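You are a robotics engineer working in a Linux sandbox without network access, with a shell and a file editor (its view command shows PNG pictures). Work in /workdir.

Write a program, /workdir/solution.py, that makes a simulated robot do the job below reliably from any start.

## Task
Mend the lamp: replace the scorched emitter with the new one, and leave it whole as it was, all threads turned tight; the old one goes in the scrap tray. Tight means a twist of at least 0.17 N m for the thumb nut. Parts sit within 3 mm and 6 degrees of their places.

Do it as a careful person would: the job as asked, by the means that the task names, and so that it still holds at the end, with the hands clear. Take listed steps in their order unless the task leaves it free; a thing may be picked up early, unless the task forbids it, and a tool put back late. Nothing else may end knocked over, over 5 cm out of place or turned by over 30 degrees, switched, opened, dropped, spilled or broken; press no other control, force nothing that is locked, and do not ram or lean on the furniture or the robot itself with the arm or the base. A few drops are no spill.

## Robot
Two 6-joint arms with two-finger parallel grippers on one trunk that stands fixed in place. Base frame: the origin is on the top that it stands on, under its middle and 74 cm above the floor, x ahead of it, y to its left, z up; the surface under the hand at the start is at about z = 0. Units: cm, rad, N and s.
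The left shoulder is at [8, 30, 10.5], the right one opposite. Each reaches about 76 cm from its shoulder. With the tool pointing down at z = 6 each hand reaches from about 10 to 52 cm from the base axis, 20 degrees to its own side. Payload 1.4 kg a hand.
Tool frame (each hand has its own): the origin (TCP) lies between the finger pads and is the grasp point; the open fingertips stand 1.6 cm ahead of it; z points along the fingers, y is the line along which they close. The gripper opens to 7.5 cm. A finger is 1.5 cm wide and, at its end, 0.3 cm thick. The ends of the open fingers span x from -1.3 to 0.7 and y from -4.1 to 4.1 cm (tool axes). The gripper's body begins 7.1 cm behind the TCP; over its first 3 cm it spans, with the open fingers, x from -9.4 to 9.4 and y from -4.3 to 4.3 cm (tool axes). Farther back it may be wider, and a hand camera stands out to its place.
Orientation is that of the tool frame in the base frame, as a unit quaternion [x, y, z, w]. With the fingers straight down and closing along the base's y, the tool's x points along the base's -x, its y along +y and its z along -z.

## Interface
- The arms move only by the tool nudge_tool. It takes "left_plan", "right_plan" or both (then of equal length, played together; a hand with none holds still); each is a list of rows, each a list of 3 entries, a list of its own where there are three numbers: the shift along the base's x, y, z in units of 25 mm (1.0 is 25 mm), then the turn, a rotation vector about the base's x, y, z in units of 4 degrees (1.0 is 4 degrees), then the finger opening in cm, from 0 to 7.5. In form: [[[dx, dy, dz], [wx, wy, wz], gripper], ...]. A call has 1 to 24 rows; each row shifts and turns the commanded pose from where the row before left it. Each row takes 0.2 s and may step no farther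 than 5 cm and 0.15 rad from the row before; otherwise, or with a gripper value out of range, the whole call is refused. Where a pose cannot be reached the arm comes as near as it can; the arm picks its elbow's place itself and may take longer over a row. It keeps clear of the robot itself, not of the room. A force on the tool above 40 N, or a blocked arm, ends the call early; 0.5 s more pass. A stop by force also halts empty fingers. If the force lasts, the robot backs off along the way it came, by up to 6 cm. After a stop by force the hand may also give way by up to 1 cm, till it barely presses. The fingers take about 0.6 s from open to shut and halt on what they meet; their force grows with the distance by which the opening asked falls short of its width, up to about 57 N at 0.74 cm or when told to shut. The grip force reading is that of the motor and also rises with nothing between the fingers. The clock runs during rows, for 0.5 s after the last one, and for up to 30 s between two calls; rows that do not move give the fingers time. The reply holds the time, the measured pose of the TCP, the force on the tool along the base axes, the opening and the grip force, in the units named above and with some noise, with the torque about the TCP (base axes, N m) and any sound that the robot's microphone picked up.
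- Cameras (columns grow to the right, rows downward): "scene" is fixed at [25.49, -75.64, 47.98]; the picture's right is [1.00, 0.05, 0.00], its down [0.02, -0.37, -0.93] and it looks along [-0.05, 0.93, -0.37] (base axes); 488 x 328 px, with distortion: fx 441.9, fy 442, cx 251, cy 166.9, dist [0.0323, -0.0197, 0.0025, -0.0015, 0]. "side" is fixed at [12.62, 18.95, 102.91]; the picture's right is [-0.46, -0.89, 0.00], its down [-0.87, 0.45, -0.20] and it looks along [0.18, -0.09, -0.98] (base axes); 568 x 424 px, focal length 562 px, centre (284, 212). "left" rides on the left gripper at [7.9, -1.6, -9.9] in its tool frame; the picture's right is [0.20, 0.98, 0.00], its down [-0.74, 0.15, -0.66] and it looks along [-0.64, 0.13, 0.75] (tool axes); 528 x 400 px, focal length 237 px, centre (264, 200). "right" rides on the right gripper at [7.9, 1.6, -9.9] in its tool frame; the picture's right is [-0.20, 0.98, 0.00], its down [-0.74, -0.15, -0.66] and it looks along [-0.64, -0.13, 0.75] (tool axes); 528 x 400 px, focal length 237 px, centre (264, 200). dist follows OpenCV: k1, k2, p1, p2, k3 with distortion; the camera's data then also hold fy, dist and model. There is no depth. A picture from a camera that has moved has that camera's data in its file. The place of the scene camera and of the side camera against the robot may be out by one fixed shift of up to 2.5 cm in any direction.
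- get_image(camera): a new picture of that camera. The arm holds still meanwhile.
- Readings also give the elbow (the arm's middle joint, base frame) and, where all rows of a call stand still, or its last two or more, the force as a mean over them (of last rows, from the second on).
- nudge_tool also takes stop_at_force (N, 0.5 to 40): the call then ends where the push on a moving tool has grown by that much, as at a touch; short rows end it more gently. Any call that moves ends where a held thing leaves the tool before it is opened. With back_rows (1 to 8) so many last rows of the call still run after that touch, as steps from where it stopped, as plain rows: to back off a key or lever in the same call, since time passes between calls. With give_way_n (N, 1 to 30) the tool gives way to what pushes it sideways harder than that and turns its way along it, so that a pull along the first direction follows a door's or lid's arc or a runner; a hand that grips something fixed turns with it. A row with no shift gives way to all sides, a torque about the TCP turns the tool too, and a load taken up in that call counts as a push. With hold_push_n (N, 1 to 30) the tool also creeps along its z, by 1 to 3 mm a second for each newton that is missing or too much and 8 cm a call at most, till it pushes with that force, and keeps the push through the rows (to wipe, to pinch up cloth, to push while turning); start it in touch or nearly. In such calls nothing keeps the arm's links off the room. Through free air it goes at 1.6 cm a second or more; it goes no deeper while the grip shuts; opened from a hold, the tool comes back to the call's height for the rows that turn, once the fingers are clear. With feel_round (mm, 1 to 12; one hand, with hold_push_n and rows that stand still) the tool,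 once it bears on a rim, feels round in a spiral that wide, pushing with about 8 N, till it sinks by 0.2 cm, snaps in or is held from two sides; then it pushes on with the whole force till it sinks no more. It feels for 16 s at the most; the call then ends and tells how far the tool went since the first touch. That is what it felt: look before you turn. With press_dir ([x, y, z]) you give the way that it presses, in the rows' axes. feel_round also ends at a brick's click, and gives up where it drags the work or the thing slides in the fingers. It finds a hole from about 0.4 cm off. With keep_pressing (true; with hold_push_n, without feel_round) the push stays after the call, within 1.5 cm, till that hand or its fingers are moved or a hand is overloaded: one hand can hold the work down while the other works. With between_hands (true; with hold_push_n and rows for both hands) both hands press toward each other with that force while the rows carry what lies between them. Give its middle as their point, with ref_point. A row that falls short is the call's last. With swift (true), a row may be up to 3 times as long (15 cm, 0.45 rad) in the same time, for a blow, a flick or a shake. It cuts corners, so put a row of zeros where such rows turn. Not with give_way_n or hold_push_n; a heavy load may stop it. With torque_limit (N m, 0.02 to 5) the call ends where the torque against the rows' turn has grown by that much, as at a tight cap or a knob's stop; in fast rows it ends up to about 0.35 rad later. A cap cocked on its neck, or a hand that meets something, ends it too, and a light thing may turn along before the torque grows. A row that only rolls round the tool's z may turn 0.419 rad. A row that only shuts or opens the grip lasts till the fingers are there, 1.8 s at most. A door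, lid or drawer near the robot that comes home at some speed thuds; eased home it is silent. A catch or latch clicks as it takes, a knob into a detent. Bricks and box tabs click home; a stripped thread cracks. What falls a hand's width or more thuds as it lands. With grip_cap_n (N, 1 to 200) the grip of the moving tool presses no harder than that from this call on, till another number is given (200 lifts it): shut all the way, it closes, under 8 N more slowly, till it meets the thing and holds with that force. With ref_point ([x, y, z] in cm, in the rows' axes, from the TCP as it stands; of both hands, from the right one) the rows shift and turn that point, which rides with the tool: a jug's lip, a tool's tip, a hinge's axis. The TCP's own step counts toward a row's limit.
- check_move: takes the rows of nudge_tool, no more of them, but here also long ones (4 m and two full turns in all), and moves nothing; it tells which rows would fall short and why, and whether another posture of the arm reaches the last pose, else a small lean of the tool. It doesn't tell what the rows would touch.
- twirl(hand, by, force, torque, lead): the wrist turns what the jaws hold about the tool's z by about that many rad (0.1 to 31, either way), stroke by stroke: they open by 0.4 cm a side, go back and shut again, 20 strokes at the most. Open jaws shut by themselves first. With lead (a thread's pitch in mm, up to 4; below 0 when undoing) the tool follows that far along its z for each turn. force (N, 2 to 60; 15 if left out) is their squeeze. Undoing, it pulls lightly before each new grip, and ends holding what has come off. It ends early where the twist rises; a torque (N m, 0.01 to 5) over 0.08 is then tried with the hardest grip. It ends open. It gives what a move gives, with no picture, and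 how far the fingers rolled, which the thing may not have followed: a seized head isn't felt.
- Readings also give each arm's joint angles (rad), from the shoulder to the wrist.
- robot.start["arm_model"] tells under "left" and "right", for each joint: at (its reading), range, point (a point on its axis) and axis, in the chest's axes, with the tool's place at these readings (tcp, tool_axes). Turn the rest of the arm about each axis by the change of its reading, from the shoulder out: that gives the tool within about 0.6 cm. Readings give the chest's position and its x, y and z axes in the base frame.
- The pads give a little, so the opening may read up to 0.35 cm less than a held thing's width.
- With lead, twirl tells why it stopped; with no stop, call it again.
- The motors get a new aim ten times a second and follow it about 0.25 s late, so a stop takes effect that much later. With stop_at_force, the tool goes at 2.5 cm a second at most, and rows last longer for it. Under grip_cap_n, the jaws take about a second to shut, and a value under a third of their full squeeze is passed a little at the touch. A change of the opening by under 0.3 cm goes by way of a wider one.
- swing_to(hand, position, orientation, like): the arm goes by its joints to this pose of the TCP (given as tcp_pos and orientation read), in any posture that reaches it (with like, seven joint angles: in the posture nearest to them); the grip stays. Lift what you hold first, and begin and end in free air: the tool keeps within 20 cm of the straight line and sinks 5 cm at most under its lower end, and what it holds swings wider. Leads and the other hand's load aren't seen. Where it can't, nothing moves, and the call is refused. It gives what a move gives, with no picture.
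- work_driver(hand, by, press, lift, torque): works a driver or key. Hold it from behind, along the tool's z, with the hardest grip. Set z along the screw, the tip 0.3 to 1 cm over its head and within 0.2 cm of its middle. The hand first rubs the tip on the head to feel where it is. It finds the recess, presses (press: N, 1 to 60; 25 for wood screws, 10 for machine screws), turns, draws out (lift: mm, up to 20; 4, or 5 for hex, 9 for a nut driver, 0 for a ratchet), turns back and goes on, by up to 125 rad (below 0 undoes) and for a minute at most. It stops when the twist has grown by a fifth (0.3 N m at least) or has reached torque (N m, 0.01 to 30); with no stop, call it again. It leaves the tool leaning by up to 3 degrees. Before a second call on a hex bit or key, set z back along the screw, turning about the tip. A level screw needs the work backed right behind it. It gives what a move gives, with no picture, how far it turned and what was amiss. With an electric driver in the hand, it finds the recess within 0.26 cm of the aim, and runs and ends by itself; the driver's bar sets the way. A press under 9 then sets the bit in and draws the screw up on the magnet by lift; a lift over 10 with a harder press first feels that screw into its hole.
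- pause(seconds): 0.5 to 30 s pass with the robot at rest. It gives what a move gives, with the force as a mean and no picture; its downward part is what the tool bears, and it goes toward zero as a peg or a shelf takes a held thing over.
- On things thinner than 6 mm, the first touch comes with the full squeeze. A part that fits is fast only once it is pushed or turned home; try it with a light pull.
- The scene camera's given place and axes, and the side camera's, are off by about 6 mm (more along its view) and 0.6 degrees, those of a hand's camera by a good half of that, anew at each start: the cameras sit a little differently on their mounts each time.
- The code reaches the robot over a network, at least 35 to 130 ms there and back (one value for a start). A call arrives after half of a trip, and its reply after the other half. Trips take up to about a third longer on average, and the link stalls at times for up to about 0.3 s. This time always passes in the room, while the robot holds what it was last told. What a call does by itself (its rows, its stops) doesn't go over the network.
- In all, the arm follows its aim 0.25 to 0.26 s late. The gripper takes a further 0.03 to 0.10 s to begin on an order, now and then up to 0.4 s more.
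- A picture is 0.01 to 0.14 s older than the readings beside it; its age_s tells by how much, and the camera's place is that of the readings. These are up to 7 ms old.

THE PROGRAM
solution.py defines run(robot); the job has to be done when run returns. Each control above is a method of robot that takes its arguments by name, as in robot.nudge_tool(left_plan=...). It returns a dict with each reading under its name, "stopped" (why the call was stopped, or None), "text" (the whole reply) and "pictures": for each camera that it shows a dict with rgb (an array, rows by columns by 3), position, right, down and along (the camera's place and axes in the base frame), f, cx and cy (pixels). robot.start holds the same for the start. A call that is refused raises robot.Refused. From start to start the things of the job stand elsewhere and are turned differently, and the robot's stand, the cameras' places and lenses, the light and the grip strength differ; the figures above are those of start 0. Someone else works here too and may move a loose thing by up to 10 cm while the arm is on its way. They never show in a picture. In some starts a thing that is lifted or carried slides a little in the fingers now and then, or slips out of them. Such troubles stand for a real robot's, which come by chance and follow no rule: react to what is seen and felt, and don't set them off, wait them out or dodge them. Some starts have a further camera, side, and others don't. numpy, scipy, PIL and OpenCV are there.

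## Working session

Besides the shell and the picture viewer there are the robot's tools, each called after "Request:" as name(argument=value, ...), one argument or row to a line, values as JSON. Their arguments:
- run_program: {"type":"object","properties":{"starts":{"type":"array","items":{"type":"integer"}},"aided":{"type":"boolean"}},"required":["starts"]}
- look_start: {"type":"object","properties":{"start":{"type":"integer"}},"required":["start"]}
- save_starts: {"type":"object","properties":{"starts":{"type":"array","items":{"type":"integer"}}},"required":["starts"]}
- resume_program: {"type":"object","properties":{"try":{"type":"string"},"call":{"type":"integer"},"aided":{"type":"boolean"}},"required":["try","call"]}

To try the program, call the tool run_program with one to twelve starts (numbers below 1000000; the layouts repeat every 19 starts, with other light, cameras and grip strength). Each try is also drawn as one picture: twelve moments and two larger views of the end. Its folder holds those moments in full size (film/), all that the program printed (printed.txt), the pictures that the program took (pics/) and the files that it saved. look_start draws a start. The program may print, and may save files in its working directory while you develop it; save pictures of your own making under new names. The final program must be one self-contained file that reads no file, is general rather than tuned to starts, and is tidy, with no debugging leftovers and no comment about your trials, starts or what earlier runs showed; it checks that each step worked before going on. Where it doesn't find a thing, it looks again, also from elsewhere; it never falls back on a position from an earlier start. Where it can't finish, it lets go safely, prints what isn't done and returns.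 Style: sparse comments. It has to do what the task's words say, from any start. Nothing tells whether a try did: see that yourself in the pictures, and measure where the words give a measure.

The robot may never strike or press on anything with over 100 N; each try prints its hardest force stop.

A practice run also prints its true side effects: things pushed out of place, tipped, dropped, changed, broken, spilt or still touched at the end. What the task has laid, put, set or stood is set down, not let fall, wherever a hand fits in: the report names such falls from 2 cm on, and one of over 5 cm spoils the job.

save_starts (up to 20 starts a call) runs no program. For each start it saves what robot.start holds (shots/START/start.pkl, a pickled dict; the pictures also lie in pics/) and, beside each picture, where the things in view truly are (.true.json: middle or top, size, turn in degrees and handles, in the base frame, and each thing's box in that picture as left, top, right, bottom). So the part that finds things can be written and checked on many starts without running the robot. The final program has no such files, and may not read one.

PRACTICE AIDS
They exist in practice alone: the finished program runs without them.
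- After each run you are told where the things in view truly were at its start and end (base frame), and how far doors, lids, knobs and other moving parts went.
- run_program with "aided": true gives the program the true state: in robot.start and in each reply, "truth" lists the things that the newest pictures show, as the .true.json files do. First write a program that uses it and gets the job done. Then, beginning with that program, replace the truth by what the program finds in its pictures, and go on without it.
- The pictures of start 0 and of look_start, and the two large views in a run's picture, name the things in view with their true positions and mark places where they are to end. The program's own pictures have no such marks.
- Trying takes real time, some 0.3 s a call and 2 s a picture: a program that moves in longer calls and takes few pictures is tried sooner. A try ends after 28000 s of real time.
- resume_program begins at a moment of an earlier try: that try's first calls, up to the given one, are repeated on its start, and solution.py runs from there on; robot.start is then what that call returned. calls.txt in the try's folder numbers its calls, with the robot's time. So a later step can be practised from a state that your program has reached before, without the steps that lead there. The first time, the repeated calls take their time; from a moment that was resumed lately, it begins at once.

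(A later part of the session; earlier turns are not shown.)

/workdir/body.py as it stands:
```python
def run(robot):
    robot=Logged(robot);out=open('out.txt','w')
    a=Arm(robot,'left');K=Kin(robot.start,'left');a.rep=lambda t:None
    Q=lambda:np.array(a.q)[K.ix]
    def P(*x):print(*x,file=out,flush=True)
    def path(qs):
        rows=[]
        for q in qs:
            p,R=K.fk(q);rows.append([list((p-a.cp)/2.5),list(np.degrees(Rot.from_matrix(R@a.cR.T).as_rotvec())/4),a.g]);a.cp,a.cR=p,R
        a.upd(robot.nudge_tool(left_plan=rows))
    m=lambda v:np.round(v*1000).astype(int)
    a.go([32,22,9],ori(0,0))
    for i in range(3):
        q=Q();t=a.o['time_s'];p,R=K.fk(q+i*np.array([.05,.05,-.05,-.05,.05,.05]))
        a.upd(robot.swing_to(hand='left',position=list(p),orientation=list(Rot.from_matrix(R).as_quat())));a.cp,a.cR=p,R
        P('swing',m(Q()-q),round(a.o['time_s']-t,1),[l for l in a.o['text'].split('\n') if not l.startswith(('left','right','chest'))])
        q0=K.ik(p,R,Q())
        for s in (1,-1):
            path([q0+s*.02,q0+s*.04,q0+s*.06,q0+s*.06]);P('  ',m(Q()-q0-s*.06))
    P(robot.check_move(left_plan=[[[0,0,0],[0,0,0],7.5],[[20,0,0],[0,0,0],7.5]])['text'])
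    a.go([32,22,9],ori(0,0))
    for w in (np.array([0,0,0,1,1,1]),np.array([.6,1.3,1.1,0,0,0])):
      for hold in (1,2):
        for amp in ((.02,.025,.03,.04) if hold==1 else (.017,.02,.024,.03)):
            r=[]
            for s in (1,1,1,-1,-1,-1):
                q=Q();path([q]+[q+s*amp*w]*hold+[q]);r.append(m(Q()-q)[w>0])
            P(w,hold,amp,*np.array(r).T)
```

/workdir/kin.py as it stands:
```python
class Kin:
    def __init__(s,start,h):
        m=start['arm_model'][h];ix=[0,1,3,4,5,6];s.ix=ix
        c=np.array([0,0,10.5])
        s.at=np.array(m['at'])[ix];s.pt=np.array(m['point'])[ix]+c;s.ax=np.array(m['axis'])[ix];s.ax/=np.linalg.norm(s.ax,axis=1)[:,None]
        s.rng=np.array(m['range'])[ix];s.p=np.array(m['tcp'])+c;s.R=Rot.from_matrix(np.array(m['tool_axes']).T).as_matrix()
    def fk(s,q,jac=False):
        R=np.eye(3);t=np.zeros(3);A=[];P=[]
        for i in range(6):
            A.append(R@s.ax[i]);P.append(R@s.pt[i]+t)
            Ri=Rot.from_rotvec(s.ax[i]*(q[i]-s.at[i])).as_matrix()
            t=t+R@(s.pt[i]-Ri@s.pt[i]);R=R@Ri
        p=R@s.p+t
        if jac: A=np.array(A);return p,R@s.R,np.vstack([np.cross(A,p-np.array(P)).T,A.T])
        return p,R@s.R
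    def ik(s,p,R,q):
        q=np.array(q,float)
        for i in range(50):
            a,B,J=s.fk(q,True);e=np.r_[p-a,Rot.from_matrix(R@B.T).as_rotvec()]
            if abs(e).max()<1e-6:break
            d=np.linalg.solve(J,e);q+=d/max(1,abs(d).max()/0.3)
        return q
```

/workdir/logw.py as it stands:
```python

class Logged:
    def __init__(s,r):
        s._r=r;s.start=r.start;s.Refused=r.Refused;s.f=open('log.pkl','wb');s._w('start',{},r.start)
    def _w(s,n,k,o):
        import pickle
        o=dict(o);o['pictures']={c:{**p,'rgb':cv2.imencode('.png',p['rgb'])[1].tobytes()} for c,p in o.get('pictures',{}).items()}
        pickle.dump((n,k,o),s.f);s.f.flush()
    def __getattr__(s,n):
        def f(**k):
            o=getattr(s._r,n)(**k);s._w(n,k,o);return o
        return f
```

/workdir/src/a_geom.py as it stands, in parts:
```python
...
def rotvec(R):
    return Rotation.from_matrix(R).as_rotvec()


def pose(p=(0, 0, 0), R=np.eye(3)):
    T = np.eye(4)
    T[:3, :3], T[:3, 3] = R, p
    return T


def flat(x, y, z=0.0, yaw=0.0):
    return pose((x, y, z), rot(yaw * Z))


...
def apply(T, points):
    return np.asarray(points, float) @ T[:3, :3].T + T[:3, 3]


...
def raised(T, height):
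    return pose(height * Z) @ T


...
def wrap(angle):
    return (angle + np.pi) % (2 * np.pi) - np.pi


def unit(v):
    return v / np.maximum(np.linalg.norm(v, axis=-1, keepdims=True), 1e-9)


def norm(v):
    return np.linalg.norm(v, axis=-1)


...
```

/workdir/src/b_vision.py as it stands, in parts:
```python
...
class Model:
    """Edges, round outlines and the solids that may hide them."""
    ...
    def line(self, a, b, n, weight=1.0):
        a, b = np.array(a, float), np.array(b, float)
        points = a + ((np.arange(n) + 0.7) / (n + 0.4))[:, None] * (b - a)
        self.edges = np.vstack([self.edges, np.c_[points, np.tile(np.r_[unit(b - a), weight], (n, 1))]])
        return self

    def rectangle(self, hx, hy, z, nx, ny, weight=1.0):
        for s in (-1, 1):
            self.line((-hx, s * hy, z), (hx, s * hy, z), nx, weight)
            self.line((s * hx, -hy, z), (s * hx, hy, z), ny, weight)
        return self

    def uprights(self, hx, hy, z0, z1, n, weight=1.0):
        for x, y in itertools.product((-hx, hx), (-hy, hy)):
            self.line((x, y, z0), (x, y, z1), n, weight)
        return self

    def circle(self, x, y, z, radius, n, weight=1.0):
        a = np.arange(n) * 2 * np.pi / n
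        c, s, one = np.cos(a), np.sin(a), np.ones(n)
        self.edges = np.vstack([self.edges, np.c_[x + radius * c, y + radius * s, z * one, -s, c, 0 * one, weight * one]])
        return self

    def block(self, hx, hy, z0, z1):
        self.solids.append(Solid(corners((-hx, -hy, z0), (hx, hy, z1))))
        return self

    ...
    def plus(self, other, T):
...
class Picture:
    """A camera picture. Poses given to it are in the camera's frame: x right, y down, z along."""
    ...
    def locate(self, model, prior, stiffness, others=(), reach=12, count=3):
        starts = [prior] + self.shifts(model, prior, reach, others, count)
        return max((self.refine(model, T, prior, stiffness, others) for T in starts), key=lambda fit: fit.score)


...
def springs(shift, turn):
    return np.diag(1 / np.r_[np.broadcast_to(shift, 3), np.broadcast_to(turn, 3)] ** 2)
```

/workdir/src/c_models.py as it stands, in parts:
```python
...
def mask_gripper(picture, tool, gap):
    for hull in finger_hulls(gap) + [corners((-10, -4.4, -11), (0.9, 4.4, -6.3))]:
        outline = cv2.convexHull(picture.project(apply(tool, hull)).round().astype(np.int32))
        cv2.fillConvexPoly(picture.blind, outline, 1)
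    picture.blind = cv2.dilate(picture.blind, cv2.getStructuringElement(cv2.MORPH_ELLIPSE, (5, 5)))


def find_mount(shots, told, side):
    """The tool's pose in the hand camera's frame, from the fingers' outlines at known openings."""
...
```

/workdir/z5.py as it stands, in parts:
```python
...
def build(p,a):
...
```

Request:
run_program(
  starts=[2,3],
  aided=true,
)

```text
start 2: the program crashed; ended at 4 s after 4 calls; force stops 0; side effects: none; picture: runs/008_start2/film.png
truly, at the start (base frame, cm): new emitter middle [29.1, 5.1, 0.6], turned 160.0 degrees; window frame middle [28.8, -5.5, 6.7], turned -90.0 degrees; thumb nut middle [28.8, -2.1, 7.9], turned -90.0 degrees; thumb nut middle [28.8, -8.9, 7.9], turned -90.0 degrees; scorched emitter middle [28.8, -5.5, 5.6], turned -90.0 degrees; lamp scrap top [35.4, -24.6, 0.4], turned -7.0 degrees; scrap tray middle [35.4, -24.6, 1.5], turned -7.0 degrees; leaflet middle [54.6, 6.9, 13.3], turned -79.0 degrees
truly, at the end (base frame, cm): new emitter middle [29.1, 5.1, 0.6], turned 160.0 degrees; window frame middle [28.8, -5.5, 6.7], turned -90.0 degrees; thumb nut middle [28.8, -2.1, 7.9], turned -90.0 degrees; thumb nut middle [28.8, -8.9, 7.9], turned -90.0 degrees; scorched emitter middle [28.8, -5.5, 5.6], turned -90.0 degrees; lamp scrap top [35.4, -24.6, 0.4], turned -7.0 degrees; scrap tray middle [35.4, -24.6, 1.5], turned -7.0 degrees; leaflet middle [54.6, 6.9, 13.3], turned -79.0 degrees
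Traceback (most recent call last):
  File "solution.py", line 79, in run
    path([q0+s*.02,q0+s*.04,q0+s*.06,q0+s*.06]);P('  ',m(Q()-q0-s*.06))
    ~~~~^^^^^^^^^^^^^^^^^^^^^^^^^^^^^^^^^^^^^^^
  File "solution.py", line 70, in path
    a.upd(robot.nudge_tool(left_plan=rows))
          ~~~~~~~~~~~~~~~~^^^^^^^^^^^^^^^^
  File "solution.py", line 59, in f
    o=getattr(s._r,n)(**k);s._w(n,k,o);return o
Refused: row 1 steps farther than a row can; nothing moved

start 3: the program crashed; ended at 3 s after 4 calls; force stops 0; side effects: none; picture: runs/008_start3/film.png
truly, at the start (base frame, cm): new emitter middle [13.8, -13.4, 0.6], turned 50.0 degrees; window frame middle [28.8, -5.5, 6.7], turned -90.0 degrees; thumb nut middle [28.8, -2.1, 7.9], turned -90.0 degrees; thumb nut middle [28.8, -8.9, 7.9], turned -90.0 degrees; scorched emitter middle [28.8, -5.5, 5.6], turned -90.0 degrees; lamp scrap top [36.3, -19.2, 0.4], turned 24.0 degrees; scrap tray middle [36.3, -19.2, 1.5], turned 24.0 degrees; leaflet middle [59.7, -5.3, 13.3], turned -94.0 degrees
truly, at the end (base frame, cm): new emitter middle [13.8, -13.4, 0.6], turned 50.0 degrees; window frame middle [28.8, -5.5, 6.7], turned -90.0 degrees; thumb nut middle [28.8, -2.1, 7.9], turned -90.0 degrees; thumb nut middle [28.8, -8.9, 7.9], turned -90.0 degrees; scorched emitter middle [28.8, -5.5, 5.6], turned -90.0 degrees; lamp scrap top [36.3, -19.2, 0.4], turned 24.0 degrees; scrap tray middle [36.3, -19.2, 1.5], turned 24.0 degrees; leaflet middle [59.7, -5.3, 13.3], turned -94.0 degrees
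Traceback (most recent call last):
  File "solution.py", line 79, in run
    path([q0+s*.02,q0+s*.04,q0+s*.06,q0+s*.06]);P('  ',m(Q()-q0-s*.06))
    ~~~~^^^^^^^^^^^^^^^^^^^^^^^^^^^^^^^^^^^^^^^
  File "solution.py", line 70, in path
    a.upd(robot.nudge_tool(left_plan=rows))
          ~~~~~~~~~~~~~~~~^^^^^^^^^^^^^^^^
  File "solution.py", line 59, in f
    o=getattr(s._r,n)(**k);s._w(n,k,o);return o
Refused: row 1 steps farther than a row can; nothing moved
```

```bash
cd /workdir; cat $(find runs/008* -name out.txt) | cut -c1-400
```

```text
swing [  0   0   0 -13   0  14] 0.9 ['time_s: 2.2']
   [ -9 -16 -13 -14 -16 -13]
swing [  1   0   2 -13   2  14] 0.8 ['time_s: 2.0']
   [-12 -15 -13 -22  -9 -18]
```

```bash
cd /workdir; sed -i 's/path(\[q0+s\*.02,/path([q0,q0+s*.02,/; s/a.go(\[32,22,9\],ori(0,0))/a.go([32,22,9],ori(0,0),extra=3)/' body.py; cat base.py kin.py logw.py body.py > solution.py
```

```text
(no output)
```

Request:
run_program(
  starts=[2,3],
  aided=true,
)

```text
start 2: the program crashed; ended at 5 s after 4 calls; force stops 0; side effects: none; picture: runs/009_start2/film.png
truly, at the start (base frame, cm): new emitter middle [29.1, 5.1, 0.6], turned 160.0 degrees; window frame middle [28.8, -5.5, 6.7], turned -90.0 degrees; thumb nut middle [28.8, -2.1, 7.9], turned -90.0 degrees; thumb nut middle [28.8, -8.9, 7.9], turned -90.0 degrees; scorched emitter middle [28.8, -5.5, 5.6], turned -90.0 degrees; lamp scrap top [35.4, -24.6, 0.4], turned -7.0 degrees; scrap tray middle [35.4, -24.6, 1.5], turned -7.0 degrees; leaflet middle [54.6, 6.9, 13.3], turned -79.0 degrees
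truly, at the end (base frame, cm): new emitter middle [29.1, 5.1, 0.6], turned 160.0 degrees; window frame middle [28.8, -5.5, 6.7], turned -90.0 degrees; thumb nut middle [28.8, -2.1, 7.9], turned -90.0 degrees; thumb nut middle [28.8, -8.9, 7.9], turned -90.0 degrees; scorched emitter middle [28.8, -5.5, 5.6], turned -90.0 degrees; lamp scrap top [35.4, -24.6, 0.4], turned -7.0 degrees; scrap tray middle [35.4, -24.6, 1.5], turned -7.0 degrees; leaflet middle [54.6, 6.9, 13.3], turned -79.0 degrees
Traceback (most recent call last):
  File "solution.py", line 79, in run
    path([q0,q0+s*.02,q0+s*.04,q0+s*.06,q0+s*.06]);P('  ',m(Q()-q0-s*.06))
    ~~~~^^^^^^^^^^^^^^^^^^^^^^^^^^^^^^^^^^^^^^^^^^
  File "solution.py", line 70, in path
    a.upd(robot.nudge_tool(left_plan=rows))
          ~~~~~~~~~~~~~~~~^^^^^^^^^^^^^^^^
  File "solution.py", line 59, in f
    o=getattr(s._r,n)(**k);s._w(n,k,o);return o
Refused: row 1 steps farther than a row can; nothing moved

start 3: the program crashed; ended at 4 s after 4 calls; force stops 0; side effects: none; picture: runs/009_start3/film.png
truly, at the start (base frame, cm): new emitter middle [13.8, -13.4, 0.6], turned 50.0 degrees; window frame middle [28.8, -5.5, 6.7], turned -90.0 degrees; thumb nut middle [28.8, -2.1, 7.9], turned -90.0 degrees; thumb nut middle [28.8, -8.9, 7.9], turned -90.0 degrees; scorched emitter middle [28.8, -5.5, 5.6], turned -90.0 degrees; lamp scrap top [36.3, -19.2, 0.4], turned 24.0 degrees; scrap tray middle [36.3, -19.2, 1.5], turned 24.0 degrees; leaflet middle [59.7, -5.3, 13.3], turned -94.0 degrees
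truly, at the end (base frame, cm): new emitter middle [13.8, -13.4, 0.6], turned 50.0 degrees; window frame middle [28.8, -5.5, 6.7], turned -90.0 degrees; thumb nut middle [28.8, -2.1, 7.9], turned -90.0 degrees; thumb nut middle [28.8, -8.9, 7.9], turned -90.0 degrees; scorched emitter middle [28.8, -5.5, 5.6], turned -90.0 degrees; lamp scrap top [36.3, -19.2, 0.4], turned 24.0 degrees; scrap tray middle [36.3, -19.2, 1.5], turned 24.0 degrees; leaflet middle [59.7, -5.3, 13.3], turned -94.0 degrees
Traceback (most recent call last):
  File "solution.py", line 79, in run
    path([q0,q0+s*.02,q0+s*.04,q0+s*.06,q0+s*.06]);P('  ',m(Q()-q0-s*.06))
    ~~~~^^^^^^^^^^^^^^^^^^^^^^^^^^^^^^^^^^^^^^^^^^
  File "solution.py", line 70, in path
    a.upd(robot.nudge_tool(left_plan=rows))
          ~~~~~~~~~~~~~~~~^^^^^^^^^^^^^^^^
  File "solution.py", line 59, in f
    o=getattr(s._r,n)(**k);s._w(n,k,o);return o
Refused: row 1 steps farther than a row can; nothing moved
```

```bash
cd /workdir; cat $(find runs/009* -name out.txt) | cut -c1-400
```

```text
swing [ 0  1  0  2 -1  0] 0.9 ['time_s: 2.8']
   [ -4 -17 -13 -13 -13 -11]
swing [-1  2  0  1 -2  0] 0.8 ['time_s: 2.6']
   [-11 -11 -16 -17 -12 -17]
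```

```bash
cd /workdir; python3 - <<'E'
s=open('body.py').read()
s=s.replace("rows.append([list((p-a.cp)/2.5),list(np.degrees(Rot.from_matrix(R@a.cR.T).as_rotvec())/4),a.g]);","w=Rot.from_matrix(R@a.cR.T).as_rotvec();n=1+int(np.linalg.norm(w)/.145);rows+=[[list((p-a.cp)/2.5/n),list(np.degrees(w)/4/n),a.g]]*n;")
open('body.py','w').write(s)
E
cat base.py kin.py logw.py body.py > solution.py
```

```text
(no output)
```

Request:
run_program(
  starts=[2,3],
  aided=true,
)

```text
start 2: the program ran to its end; ended at 150 s after 108 calls; force stops 0; side effects: none; picture: runs/010_start2/film.png
truly, at the start (base frame, cm): new emitter middle [29.1, 5.1, 0.6], turned 160.0 degrees; window frame middle [28.8, -5.5, 6.7], turned -90.0 degrees; thumb nut middle [28.8, -2.1, 7.9], turned -90.0 degrees; thumb nut middle [28.8, -8.9, 7.9], turned -90.0 degrees; scorched emitter middle [28.8, -5.5, 5.6], turned -90.0 degrees; lamp scrap top [35.4, -24.6, 0.4], turned -7.0 degrees; scrap tray middle [35.4, -24.6, 1.5], turned -7.0 degrees; leaflet middle [54.6, 6.9, 13.3], turned -79.0 degrees
truly, at the end (base frame, cm): new emitter middle [29.1, 5.1, 0.6], turned 160.0 degrees; window frame middle [28.8, -5.5, 6.7], turned -90.0 degrees; thumb nut middle [28.8, -2.1, 7.9], turned -90.0 degrees; thumb nut middle [28.8, -8.9, 7.9], turned -90.0 degrees; scorched emitter middle [28.8, -5.5, 5.6], turned -90.0 degrees; lamp scrap top [35.4, -24.6, 0.4], turned -7.0 degrees; scrap tray middle [35.4, -24.6, 1.5], turned -7.0 degrees; leaflet middle [54.6, 6.9, 13.3], turned -79.0 degrees

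start 3: the program ran to its end; ended at 140 s after 108 calls; force stops 0; side effects: none; picture: runs/010_start3/film.png
truly, at the start (base frame, cm): new emitter middle [13.8, -13.4, 0.6], turned 50.0 degrees; window frame middle [28.8, -5.5, 6.7], turned -90.0 degrees; thumb nut middle [28.8, -2.1, 7.9], turned -90.0 degrees; thumb nut middle [28.8, -8.9, 7.9], turned -90.0 degrees; scorched emitter middle [28.8, -5.5, 5.6], turned -90.0 degrees; lamp scrap top [36.3, -19.2, 0.4], turned 24.0 degrees; scrap tray middle [36.3, -19.2, 1.5], turned 24.0 degrees; leaflet middle [59.7, -5.3, 13.3], turned -94.0 degrees
truly, at the end (base frame, cm): new emitter middle [13.8, -13.4, 0.6], turned 50.0 degrees; window frame middle [28.8, -5.5, 6.7], turned -90.0 degrees; thumb nut middle [28.8, -2.1, 7.9], turned -90.0 degrees; thumb nut middle [28.8, -8.9, 7.9], turned -90.0 degrees; scorched emitter middle [28.8, -5.5, 5.6], turned -90.0 degrees; lamp scrap top [36.3, -19.2, 0.4], turned 24.0 degrees; scrap tray middle [36.3, -19.2, 1.5], turned 24.0 degrees; leaflet middle [59.7, -5.3, 13.3], turned -94.0 degrees
```

```bash
cd /workdir; cat $(find runs/010* -name out.txt) | cut -c1-400
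```

```text
swing [ 0  1  0  2 -1  0] 0.9 ['time_s: 2.8']
   [ -4 -17 -13 -13 -13 -11]
   [ 6 23 11 20 17 11]
swing [ 45  33 -30 -33  31  33] 0.9 ['time_s: 7.2']
   [ -9 -12 -10 -10 -16 -14]
   [ 5 17 19 18 15 13]
swing [ 96  84 -75 -81  72  76] 1.0 ['time_s: 11.9']
   [ -5 -13 -19 -11 -13 -13]
   [ 9 25 16 18 16 13]
left hand would fall short: row 2 (row 2: the arm can't take that pose from this posture; short by 37.5 cm and 0.0 rad; no clear posture reaches the last pose from here)
[0 0 0 1 1 1] 1 0.02 [ 0  0  0  0 -2  0] [2 0 0 0 0 0] [ 2  2  3 -1  0 -2]
[0 0 0 1 1 1] 1 0.025 [ 0  0  3 -1  0 -2] [ 2  0  2  0 -2  0] [ 3  0  2 -3 -6 -3]
[0 0 0 1 1 1] 1 0.03 [ 5  4  7 -4 -3 -4] [ 5  2  2 -2 -2 -2] [ 7  5  4 -6 -7 -5]
[0 0 0 1 1 1] 1 0.04 [ 7  7  7 -7 -9 -8] [ 6  6  7 -7 -5 -5] [  9  10   9 -10  -9 -11]
[0 0 0 1 1 1] 2 0.017 [ 0  1  0 -1 -4 -2] [ 2  2  1 -1 -4 -2] [ 6  5  5 -5 -5 -4]
[0 0 0 1 1 1] 2 0.02 [ 0  0  4 -4 -3 -2] [ 4  2  3 -3 -4 -2] [ 5  6  3 -5 -5 -2]
[0 0 0 1 1 1] 2 0.024 [ 9  7  9 -7 -9 -9] [ 2  4  3 -5 -2 -3] [ 9  5  5 -9 -7 -7]
[0 0 0 1 1 1] 2 0.03 [  5   9   9  -7  -7 -11] [  8   9   9  -9 -10  -7] [ 13  12  14 -11 -10 -11]
[0.6 1.3 1.1 0.  0.  0. ] 1 0.02 [ 0  0  2 -2  0  0] [0 2 3 0 0 0] [3 0 0 0 0 0]
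[0.6 1.3 1.1 0.  0.  0. ] 1 0.025 [2 2 2 0 0 0] [4 2 5 0 0 0] [2 5 3 0 0 0]
[0.6 1.3 1.1 0.  0.  0. ] 1 0.03 [ 0  0  1  0 -1  0] [10 11  7  0  0  0] [ 4  5  9 -4 -3 -2]
[0.6 1.3 1.1 0.  0.  0. ] 1 0.04 [ 1  2  2 -2 -2 -1] [ 16  15  19 -12  -5  -9] [ 18  15  11  -7 -14  -7]
[0.6 1.3 1.1 0.  0.  0. ] 2 0.017 [0 0 1 0 0 0] [0 7 4 0 0 0] [ 7  0  3 -3  0  0]
[0.6 1.3 1.1 0.  0.  0. ] 2 0.02 [ 0  2  0 -2  0 -1] [5 5 9 0 0 0] [10  6  5 -5 -4 -5]
[0.6 1.3 1.1 0.  0.  0. ] 2 0.024 [ 1  0  0 -1  0  0] [10 13 12  0  0  0] [ 12   7  14 -12 -14 -14]
[0.6 1.3 1.1 0.  0.  0. ] 2 0.03 [ 3  2  3 -1  0 -2] [ 24  21  19 -15  -9 -10] [ 12  18  19 -12 -18 -16]
swing [-2  0  0  1 -2  0] 0.7 ['time_s: 2.6']
   [-13 -18 -11 -20 -12 -19]
   [ 9 23 16 21 14 12]
swing [ 41  35 -30 -33  30  25] 0.8 ['time_s: 6.8']
   [-10 -22  -8 -17 -12 -14]
   [ 5 26 14 19 12 10]
swing [ 96  87 -78 -73  73  70] 0.9 ['time_s: 11.1']
   [-10 -20 -12 -12 -13 -18]
   [ 9 19 26 17 14 20]
left hand would fall short: row 2 (row 2: the arm can't take that pose from this posture; short by 37.6 cm and 0.0 rad; no clear posture reaches the last pose from here)
[0 0 0 1 1 1] 1 0.02 [-1  1  0  0  0  0] [ 2  0  1 -1  0  0] [ 0  2  1  0  0 -1]
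[0 0 0 1 1 1] 1 0.025 [ 2 -2  2 -2  0  0] [ 3  2  5 -2 -1  0] [ 3  0  4 -2  0  0]
[0 0 0 1 1 1] 1 0.03 [ 4  3  2 -3 -2 -2] [ 3  4  5 -5 -4 -5] [ 2  1  4 -4  0 -1]
[0 0 0 1 1 1] 1 0.04 [ 5  7  7 -5 -5 -5] [ 9  8  5 -8 -7 -9] [12 10  4 -5 -7 -6]
[0 0 0 1 1 1] 2 0.017 [ 0  0  0 -2 -2  0] [ 0  0  0 -3 -4 -3] [ 2  2  2  0 -2 -2]
[0 0 0 1 1 1] 2 0.02 [ 4  3  4 -6 -5 -2] [ 3  4  3 -3 -4 -5] [ 4  3  4 -2 -2  0]
[0 0 0 1 1 1] 2 0.024 [ 6  7  5 -5 -6 -7] [ 5  7  5 -7 -8 -9] [ 9  8  4 -2 -7 -7]
[0 0 0 1 1 1] 2 0.03 [ 7  7  7 -3 -7 -7] [  9   8   9 -12  -9  -7] [11 10 11 -7 -7 -4]
[0.6 1.3 1.1 0.  0.  0. ] 1 0.02 [2 3 2 0 0 0] [0 0 0 0 0 0] [0 0 0 0 0 0]
[0.6 1.3 1.1 0.  0.  0. ] 1 0.025 [3 0 2 0 0 0] [4 8 7 0 0 0] [ 1  0  0 -1  0  0]
[0.6 1.3 1.1 0.  0.  0. ] 1 0.03 [ 5  2 -2  2  2  0] [ 9 11 10  0  0  0] [ 6  0  0  0  0 -1]
[0.6 1.3 1.1 0.  0.  0. ] 1 0.04 [ 5  2  3 -2  0  2] [18 19 17 -3 -6 -5] [ 14  17  14  -9 -10 -11]
[0.6 1.3 1.1 0.  0.  0. ] 2 0.017 [0 0 0 0 2 0] [2 0 0 0 0 0] [2 4 7 0 0 0]
[0.6 1.3 1.1 0.  0.  0. ] 2 0.02 [ 2  1  0  2 -2  2] [12 12 14  0  0  0] [ 0  3  0  0 -3 -2]
[0.6 1.3 1.1 0.  0.  0. ] 2 0.024 [4 5 7 0 2 0] [ 9 16 14  2 -4  0] [ 9 10  7 -7 -2 -1]
[0.6 1.3 1.1 0.  0.  0. ] 2 0.03 [3 4 3 2 0 0] [ 26  18   7  -9  -7 -14] [ 15  21   2  -9 -12  -7]
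```

```bash
cd /workdir; cat >> src/c_models.py <<'E'


# ---------------------------------------------------------------- shapes of the lamp

STUD_Y, SINK_TOP, FRAME_FOOT, NUT_FOOT = 3.4, 5.0, 6.2, 7.2


def body_model():
    model = Model().rectangle(3.97, 7.47, 0.75, 24, 36).block(3.97, 7.47, 0, 0.75)
    for x, y in itertools.product((-3.01, 3.01), (-6.61, 6.61)):
        model.circle(x, y, 1.04, 0.437, 10).circle(x, y, 1.04, 0.145, 6)
    model.rectangle(2.8, 4.79, 4.99, 16, 24).uprights(2.8, 4.79, 0.75, 4.99, 8).block(2.8, 4.79, 0.75, 4.99)
    for s in (-1, 1):
        model.line((-2.8, s * 4.79, 0.75), (2.8, s * 4.79, 0.75), 16).line((-2.83, s * 3.11, 4.06), (-2.83, s * 3.11, 4.96), 3)
    return model.line((-2.83, -3.11, 4.06), (-2.83, 3.11, 4.06), 14)


def frame_model():
    model = Model().rectangle(2.19, 4.595, 1.0, 16, 30).rectangle(2.19, 4.595, 0.02, 16, 30).block(2.19, 4.595, 0.02, 1.0)
    return model.uprights(2.19, 4.595, 0, 1.0, 3).circle(0, 0, 1.0, 1.54, 36)


def nut_model():
    model = Model().circle(0, 0, 1.51, 1.207, 36).circle(0, 0, 0.49, 1.207, 36).circle(0, 0, 1.51, 0.307, 12)
    return model.rod((0, 0, 0.49), (0, 0, 1.51), 1.207, 4)


BODY, FRAME, NUT = body_model(), frame_model(), nut_model()
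E
cat > src/d_arm.py <<'E'


# ---------------------------------------------------------------- one arm

JOINTS = [0, 1, 3, 4, 5, 6]
DOWN = pose(R=np.diag([-1.0, 1.0, -1.0]))
# A joint rests under a command of SAG from its angle, and trails a moving command by DRAG.
SAG = np.array([0, -0.004, -0.002, -0.001, 0, 0])
DRAG = np.array([0.008, 0.019, 0.015, 0.015, 0.013, 0.012])
# A command held for one row moves a joint by KICK_GAIN times what it has beyond KICK.
KICK = np.array([0.014, 0.032, 0.026, 0.022, 0.020, 0.019])
KICK_GAIN = np.array([0.3, 0.65, 0.7, 0.38, 0.38, 0.42])


class Trouble(Exception):
    pass


def downward(p, heading, lean=0.0):
    """The fingers point down, the camera looks toward the heading; lean swings the fingertips that way."""
    return flat(*p, heading) @ pose(R=rot(-lean * Y)) @ DOWN


def heading_of(T):
    return np.arctan2(-T[0, 1], T[1, 1])


class Arm:
    """Joint-wise control through the tool's rows, so that each joint's friction can be allowed for."""

    def __init__(self, robot, name):
        self.robot, self.name = robot, name
        self.side = 1 if name == 'left' else -1
        model, chest = robot.start['arm_model'][name], np.array(robot.start['chest position'])
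        self.zero, self.limits = np.array(model['at'])[JOINTS], np.array(model['range'])[JOINTS]
        self.points, self.axes = np.array(model['point'])[JOINTS] + chest, unit(np.array(model['axis'])[JOINTS])
        self.home = pose(model['tcp'] + chest, Rotation.from_matrix(np.array(model['tool_axes']).T).as_matrix())
        self.foot = self.points[0, :2]
        self.bias = np.zeros(6)
        self.kick = {1: KICK.copy(), -1: KICK.copy()}
        self.read(robot.start)
        self.sent, self.opening = self.forward(self.q), min(self.gap, 7.5)
        self.mount = inv(Picture(robot.start['pictures'][name]).told) @ self.sent

    def read(self, reply):
        self.reply = reply
        self.q = np.array(reply[self.name + '_joint angles'])[JOINTS]
        self.gap = reply[self.name + '_finger_gap']
        return reply

    def chain(self, q):
        R, t, axes, points = np.eye(3), np.zeros(3), np.empty((6, 3)), np.empty((6, 3))
        for i in range(6):
            axes[i], points[i] = R @ self.axes[i], R @ self.points[i] + t
            R = R @ rot(self.axes[i] * (q[i] - self.zero[i]))
            t = points[i] - R @ self.points[i]
        return pose(t, R) @ self.home, axes, points

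    def forward(self, q):
        return self.chain(q)[0]

    def jacobian(self, q, point=(0, 0, 0)):
        T, axes, points = self.chain(q)
        return T, np.vstack([np.cross(axes, apply(T, point) - points).T, axes.T])

    def tool(self):
        return self.forward(self.q + self.bias)

    def bearing(self, p):
        return np.arctan2(p[1] - self.foot[1], p[0] - self.foot[0])

    def solve(self, T, seed=None):
        """The joint readings at which the tool truly has this pose, or None."""
        if seed is None:
            bearing = self.bearing(apply(T, apply(inv(self.home), self.points[5])))
            q = self.zero.copy()
            q[0] = bearing * np.sign(self.axes[0, 2])
            q[5] = wrap(heading_of(T) - bearing) * np.sign(self.axes[5, 2])
        else:
            q = seed + self.bias
        for _ in range(20):
            now, J = self.jacobian(q)
            miss = np.r_[T[:3, 3] - now[:3, 3], cv2.Rodrigues(T[:3, :3] @ now[:3, :3].T)[0].ravel()]
            if abs(miss).max() < 1e-4:
                return q - self.bias
            change = np.linalg.solve(J.T @ J + 1e-9 * np.eye(6), J.T @ miss)
            q = q + change / max(1, abs(change).max() / 0.4)
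        return None

    def room(self, q):
        """How far the joints are from their ends and the elbow from straight."""
        if q is None:
            return -1.0
        return min((q - self.limits[:, 0]).min(), (self.limits[:, 1] - q).min(), (q[2] - 0.3) / 2)

    def send(self, commands, **options):
        rows = []
        for q in commands:
            T = self.forward(np.clip(q + SAG, self.limits[:, 0] + 0.02, self.limits[:, 1] - 0.02))
            shift, turn = T[:3, 3] - self.sent[:3, 3], rotvec(T[:3, :3] @ self.sent[:3, :3].T)
            n = 1 + int(max(norm(shift) / 4.9, norm(turn) / 0.148))
            rows += [[(shift / 2.5 / n).tolist(), (turn / DEG / 4 / n).tolist(), float(self.opening)]] * n
            self.sent = T
        for i in range(0, len(rows), 24):
            reply = self.read(self.robot.nudge_tool(**{self.name + '_plan': rows[i:i + 24]}, **options))
            if reply['stopped']:
                self.relax()
                return reply
        return reply

    def relax(self):
        """Puts the command where the arm stands."""
        self.sent = self.forward(self.q + SAG)
        self.read(self.robot.swing_to(hand=self.name, position=self.sent[:3, 3].tolist(), like=np.insert(self.q, 2, 0).tolist(),
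                                      orientation=Rotation.from_matrix(self.sent[:3, :3]).as_quat().tolist()))

    def fingers(self, opening, **options):
        self.opening = opening
        return self.send([self.q] * 2, **options)

    def follow(self, path, rest=2, **options):
        commands, lead = [], np.zeros(6)
        for before, q in zip([self.q] + path, path):
            lead = np.clip(lead + (q - before) / 0.005, -1, 1)
            commands.append(q + DRAG * lead)
        return self.send(commands + commands[-1:] * rest, **options)

    def between(self, A, B, pace=3.0):
        """Poses from A to B, round the arm's foot."""
        def spread(T):
            bearing, heading = self.bearing(T[:3, 3]), heading_of(T)
            lean = rotvec(rot(-heading * Z) @ (T @ DOWN)[:3, :3])
            return np.r_[bearing, norm(T[:2, 3] - self.foot), T[2, 3], bearing + wrap(heading - bearing), lean]
        a, b = spread(A), spread(B)
        n = 1 + int(max(norm(B[:3, 3] - A[:3, 3]) / pace, norm(b[3:] - a[3:]) / 0.13))
        return [flat(*(self.foot + v[1] * np.array([np.cos(v[0]), np.sin(v[0])])), v[2], v[3]) @ pose(R=rot(v[4:])) @ DOWN
                for v in np.linspace(a, b, n + 1)[1:]]

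    def move(self, *stops, pace=3.0, **options):
        path, q = [], self.q
        for A, B in zip((self.tool(),) + stops, stops):
            for T in self.between(A, B, pace):
                q = self.solve(T, q)
                if q is None:
                    raise Trouble('a pose is out of reach')
                path.append(q)
        return self.follow(path, **options)

    def hop(self, change):
        """Moves each joint by a small angle: far ones by a held command, near ones by a short kick."""
        start, way = self.q, np.sign(change)
        far = abs(change) > np.array([0.007, 0.014, 0.014, 0.012, 0.012, 0.012])
        held = np.where(far, change + way * (DRAG + 0.002), 0)
        kick = np.where(far, held, way * np.where(way > 0, self.kick[1], self.kick[-1]) + change / KICK_GAIN)
        self.send([start + held] * (3 if far.any() else 1) + [start + kick, start + change])
        short = (start + change - self.q) * way / KICK_GAIN
        for i in np.flatnonzero((way != 0) & ~far):
            table = self.kick[int(way[i])]
            table[i] = np.clip(table[i] + 0.3 * np.clip(short[i], -0.012, 0.012), 0.55 * KICK[i], 1.8 * KICK[i])

    def correct(self, T, point=(0, 0, 0), height=0.15, lean=0.9 * DEG):
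        """One hop toward T. The wrist, which takes finer steps, alone places the point if height and lean allow."""
        now, J = self.jacobian(self.q + self.bias, point)
        miss = np.r_[apply(T, point) - apply(now, point), rotvec(T[:3, :3] @ now[:3, :3].T)]
        change = np.r_[0, 0, 0, np.linalg.solve(J[[0, 1, 5], 3:], miss[[0, 1, 5]])]
        left = miss - J @ change
        if abs(left[2]) > height or norm(left[3:5]) > lean:
            change = np.linalg.solve(J, miss)
        self.hop(np.where(abs(change) > (0.0015, 0.002, 0.002, 0.0008, 0.001, 0.003), change, 0))
E
cat > build.sh <<'E'
#!/bin/bash
# build.sh body.py : sources + logger + test body
cd /workdir; cat src/*.py logw.py $1 > solution.py
E
chmod +x build.sh
cat >> logw.py <<'E'
_out=[]
def P(*x):
    if not _out: _out.append(open('out.txt','w'));np.set_printoptions(precision=2,suppress=True,linewidth=200)
    print(*x,file=_out[0],flush=True)
def extra(o): return [l for l in o['text'].split('\n') if not l.startswith(('left_','right_','chest','left joints','right joints'))]
E
cat > body.py <<'E'
def shot(a):
    p=Picture(a.robot.get_image(camera=a.name)['pictures'][a.name]);mask_gripper(p,a.mount,a.gap);p.world=a.mount@inv(a.tool());return p
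def see(p,m,W,sig=(.3,.03),others=(),reach=10):
    f=p.locate(m,p.world@W,springs(*sig),others,reach);return inv(p.world)@f.T,f
def servo(a,m,W,rel,tol=.05,n=8,pt=(0,0,1),others=(),sig=(.3,.03)):
    for i in range(n):
        W,f=see(shot(a),m,W,sig,others);T=W@rel;now=a.tool();e=apply(T,pt)-apply(now,pt);r=rotvec(T[:3,:3]@now[:3,:3].T)/DEG
        P(' servo',e,r,round(f.support,2))
        if norm(e[:2])<tol and abs(e[2])<.15 and norm(r)<1.2: break
        a.correct(T,pt)
    return W
def run(robot):
    robot=Logged(robot);a=Arm(robot,'left')
    a.mount=find_mount([(Picture(robot.start['pictures']['left']),a.gap)],a.mount,1).T
    W=flat(33.8,19.5);M=BODY.plus(FRAME,flat(0,0,6.2)).plus(NUT,flat(0,3.4,7.2)).plus(NUT,flat(0,-3.4,7.2))
    a.opening=4
    a.move(raised(a.tool(),2),downward((33.8,22.9,13),-.3))
    W,f=see(shot(a),M,W,(1,.1),reach=25)
    a.move(W@downward((0,3.4,11),-.3));W=servo(a,M,W,downward((0,3.4,11),-.3))
    a.move(W@downward((0,3.4,9.15),-.3),pace=1);W=servo(a,M,W,downward((0,3.4,9.15),-.3))
    for by in (-3,-6,-31,-31):
        o=a.read(robot.twirl(hand='left',by=by,force=30,lead=-1.0));P(by,extra(o),a.gap,a.tool()[:3,3],heading_of(a.tool()))
        p=shot(a);P([t for t in robot.get_image(camera='side')['truth'] if t['name']=='thumb nut'])
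        if a.gap<2.6: break
E
./build.sh body.py
```

```text
(no output)
```

Request:
run_program(
  starts=[106],
  aided=true,
)

```text
start 106: the program ran to its end; ended at 107 s after 16 calls; force stops 0; side effects: lamp nut0 is still touched; picture: runs/011_start106/film.png
truly, at the start (base frame, cm): new emitter middle [39.0, 28.8, 0.6], turned 58.0 degrees; window frame middle [33.8, 19.5, 6.7], turned -90.0 degrees; thumb nut middle [33.8, 22.9, 7.9], turned -90.0 degrees; thumb nut middle [33.8, 16.1, 7.9], turned -90.0 degrees; scorched emitter middle [33.8, 19.5, 5.6], turned -90.0 degrees; lamp scrap top [34.8, -9.5, 0.4], turned -90.0 degrees; dosing tip middle [40.8, -35.3, 2.6], turned -90.0 degrees; dosing tip middle [40.8, -39.5, 2.6], turned -90.0 degrees; check valve middle [30.8, -34.5, 1.5], turned -90.0 degrees; tip board middle [40.8, -39.5, 0.9], turned -90.0 degrees; check valve middle [31.4, -39.5, 1.5], turned -90.0 degrees; dosing tip middle [40.8, -43.7, 2.6], turned -90.0 degrees; check valve middle [30.8, -44.5, 1.5], turned -90.0 degrees; scrap tray middle [34.8, -9.5, 1.5], turned -90.0 degrees; leaflet middle [64.6, 17.8, 13.3], turned -82.0 degrees; leaflet middle [62.7, -62.5, 13.3], turned -90.0 degrees
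truly, at the end (base frame, cm): new emitter middle [39.0, 28.8, 0.6], turned 58.0 degrees; window frame middle [33.8, 19.5, 6.7], turned -90.0 degrees; thumb nut middle [33.8, 22.9, 8.0], turned 62.0 degrees; thumb nut middle [33.8, 16.1, 7.9], turned -90.0 degrees; scorched emitter middle [33.8, 19.5, 5.6], turned -90.0 degrees; lamp scrap top [34.8, -9.5, 0.4], turned -90.0 degrees; dosing tip middle [40.8, -35.3, 2.6], turned -90.0 degrees; dosing tip middle [40.8, -39.5, 2.6], turned -90.0 degrees; check valve middle [30.8, -34.5, 1.5], turned -90.0 degrees; tip board middle [40.8, -39.5, 0.9], turned -90.0 degrees; check valve middle [31.4, -39.5, 1.5], turned -90.0 degrees; dosing tip middle [40.8, -43.7, 2.6], turned -90.0 degrees; check valve middle [30.8, -44.5, 1.5], turned -90.0 degrees; scrap tray middle [34.8, -9.5, 1.5], turned -90.0 degrees; leaflet middle [64.6, 17.8, 13.3], turned -82.0 degrees; leaflet middle [62.7, -62.5, 13.3], turned -90.0 degrees
```

```bash
cd /workdir; cat $(find runs/011* -name out.txt) | cut -c1-600
```

```text
 servo [-0.03  0.2   0.04] [-0.12  0.35  0.28] 0.8
 servo [-0.04 -0.04  0.03] [-0.82  0.49  0.12] 0.8
 servo [-0.01  0.04  0.04] [-0.55  0.38  0.13] 0.81
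 servo [ 0.02  0.01 -0.09] [-0.   -0.05 -0.13] 0.78
-3 ['time_s: 74.7', 'fingers rolled: -2.793', 'strokes: 4'] 7.49 [33.5  22.54  9.12] 1.523987256848009
[{'name': 'thumb nut', 'centre': [33.8, 22.9, 8.0], 'size': [2.4, 2.4, 1.5], 'yaw': 62.0, 'tilt': 0, 'foot_top_z': [7.2, 8.7]}, {'name': 'thumb nut', 'centre': [33.8, 16.1, 7.9], 'size': [2.4, 2.4, 1.5], 'yaw': -90.0, 'tilt': 0, 'foot_top_z': [7.2, 8.7]}]
-6 ['time_s: 106.3', 'fingers rolled: -0.052', 'strokes: 3', 'stopped: the arm has no room for the strokes'] 2.27 [33.94 22.69  9.03] 1.9438963253271986
[{'name': 'thumb nut', 'centre': [33.8, 22.9, 8.0], 'size': [2.4, 2.4, 1.5], 'yaw': 62.0, 'tilt': 0, 'foot_top_z': [7.2, 8.7]}, {'name': 'thumb nut', 'centre': [33.8, 16.1, 7.9], 'size': [2.4, 2.4, 1.5], 'yaw': -90.0, 'tilt': 0, 'foot_top_z': [7.2, 8.7]}]
```

```bash
cd /workdir; python3 - <<'E'
s=open('src/d_arm.py').read()
s=s.replace('''    def send(self, commands, **options):
        rows = []
''','''    def send(self, commands, opening=None, **options):
        """Plays joint commands, one a row, after the fingers have gone to the opening."""
        rows, stride = [], 3 if options.get('swift') else 1
        if opening is not None:
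            self.opening = float(opening)
            rows.append([[0, 0, 0], [0, 0, 0], self.opening])
''')
s=s.replace("norm(turn) / 0.148))","norm(turn) / 0.148) / stride)")
s=s.replace('''        self.opening = opening
        return self.send([self.q] * 2, **options)''','''        return self.send([], opening, **options)''')
open('src/d_arm.py','w').write(s)
s=open('body.py').read()
open('tb.py','w').write(s[:s.index('def run')])
E
cat > body.py <<'E'
def run(robot):
    robot=Logged(robot);a=Arm(robot,'left')
    def tr(n): return [(t['centre'],t['yaw'],t['tilt']) for t in a.reply['truth'] if t['name']==n]
    a.mount=find_mount([(Picture(robot.start['pictures']['left']),a.gap)],a.mount,1).T
    W=flat(33.8,19.5);M=BODY.plus(FRAME,flat(0,0,6.2))
    a.opening=3.6
    a.move(raised(a.tool(),2),downward((33.8,22.9,13),-.3))
    W,f=see(shot(a),M,W,(1,.1),reach=25)
    for y,spot in ((3.4,(26,32)),(-3.4,(25,10))):
        z=9.15;h0,h1=-1.75,1.25
        oth=lambda p:[(NUT,p.world@W@flat(0,s,7.2)) for s in (3.4,-3.4)]
        a.move(W@downward((0,y,12),h0),W@downward((0,y,11),h0),opening=3.6);W=servo(a,M,W,downward((0,y,11),h0),.15)
        a.move(W@downward((0,y,z),h0),pace=1)
        for k in range(25):
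            p=shot(a);W,f=see(p,M,W,others=oth(p));N,g=see(p,NUT,W@flat(0,y,z-1.95),((.01,.01,.2),.002))
            P(k,'t',a.reply['time_s'],'tool',(inv(W)@a.tool())[:3,3]-[0,y,0],'nut',(inv(W)@N)[:3,3],round(g.support,2),tr('thumb nut')[:2])
            z=(inv(W)@N)[2,3]+1.95
            if norm((inv(W)@a.tool())[:3,3]-[0,y,z])>.15: a.correct(W@downward((0,y,z),h0),(0,0,1))
            def arc(h0,h1,z0,z1,n):
                q=a.q;out=[]
                for h,zz in np.linspace((h0,z0),(h1,z1),n+1)[1:]: q=a.solve(W@downward((0,y,zz),h),q);out.append(q)
                return out
            a.follow(arc(h0,h1,z,z+.05,12),opening=1.7,swift=True);t0=inv(W)@a.tool();g0=a.gap,a.reply['left_grasp_force']
            q0=a.q;a.follow([a.solve(raised(a.tool(),.5),a.q)]);t1=inv(W)@a.tool()
            P('    end',t0[:3,3]-[0,y,0],round(heading_of(t0),2),g0,'pull',t1[:3,3]-t0[:3,3],a.reply['left_force'],extra(a.reply))
            if t1[2,3]-t0[2,3]>.3: break
            a.send([q0]);a.follow(arc(h1,h0,z+.05,z+.05,10),opening=3.6,swift=True)
        shot(a);a.move(W@downward((0,y,13),h1),pace=1.5);shot(a)
        a.move(downward((*spot,12),0),downward((*spot,3),0));shot(a)
        a.move(downward((*spot,1.7),0),pace=.4);P('down',a.tool()[:3,3],a.reply['left_force'])
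        a.send([a.q]);a.move(downward((*spot,5),0),opening=4);shot(a);a.move(downward((*spot,12),0))
E
cat tb.py body.py > b2.py; ./build.sh b2.py
```

```text
(no output)
```

Request:
run_program(
  starts=[106],
  aided=true,
)

```text
start 106: the program ran to its end; ended at 579 s after 315 calls; force stops 0; side effects: none; picture: runs/012_start106/film.png
truly, at the start (base frame, cm): new emitter middle [39.0, 28.8, 0.6], turned 58.0 degrees; window frame middle [33.8, 19.5, 6.7], turned -90.0 degrees; thumb nut middle [33.8, 22.9, 7.9], turned -90.0 degrees; thumb nut middle [33.8, 16.1, 7.9], turned -90.0 degrees; scorched emitter middle [33.8, 19.5, 5.6], turned -90.0 degrees; lamp scrap top [34.8, -9.5, 0.4], turned -90.0 degrees; dosing tip middle [40.8, -35.3, 2.6], turned -90.0 degrees; dosing tip middle [40.8, -39.5, 2.6], turned -90.0 degrees; check valve middle [30.8, -34.5, 1.5], turned -90.0 degrees; tip board middle [40.8, -39.5, 0.9], turned -90.0 degrees; check valve middle [31.4, -39.5, 1.5], turned -90.0 degrees; dosing tip middle [40.8, -43.7, 2.6], turned -90.0 degrees; check valve middle [30.8, -44.5, 1.5], turned -90.0 degrees; scrap tray middle [34.8, -9.5, 1.5], turned -90.0 degrees; leaflet middle [64.6, 17.8, 13.3], turned -82.0 degrees; leaflet middle [62.7, -62.5, 13.3], turned -90.0 degrees
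truly, at the end (base frame, cm): new emitter middle [39.0, 28.8, 0.6], turned 58.0 degrees; window frame middle [33.8, 19.5, 6.7], turned -90.0 degrees; thumb nut middle [33.8, 22.9, 8.5], turned -121.0 degrees; thumb nut middle [33.8, 16.1, 8.5], turned -132.0 degrees; scorched emitter middle [33.8, 19.5, 5.6], turned -90.0 degrees; lamp scrap top [34.8, -9.5, 0.4], turned -90.0 degrees; dosing tip middle [40.8, -35.3, 2.6], turned -90.0 degrees; dosing tip middle [40.8, -39.5, 2.6], turned -90.0 degrees; check valve middle [30.8, -34.5, 1.5], turned -90.0 degrees; tip board middle [40.8, -39.5, 0.9], turned -90.0 degrees; check valve middle [31.4, -39.5, 1.5], turned -90.0 degrees; dosing tip middle [40.8, -43.7, 2.6], turned -90.0 degrees; check valve middle [30.8, -44.5, 1.5], turned -90.0 degrees; scrap tray middle [34.8, -9.5, 1.5], turned -90.0 degrees; leaflet middle [64.6, 17.8, 13.3], turned -82.0 degrees; leaflet middle [62.7, -62.5, 13.3], turned -90.0 degrees
```

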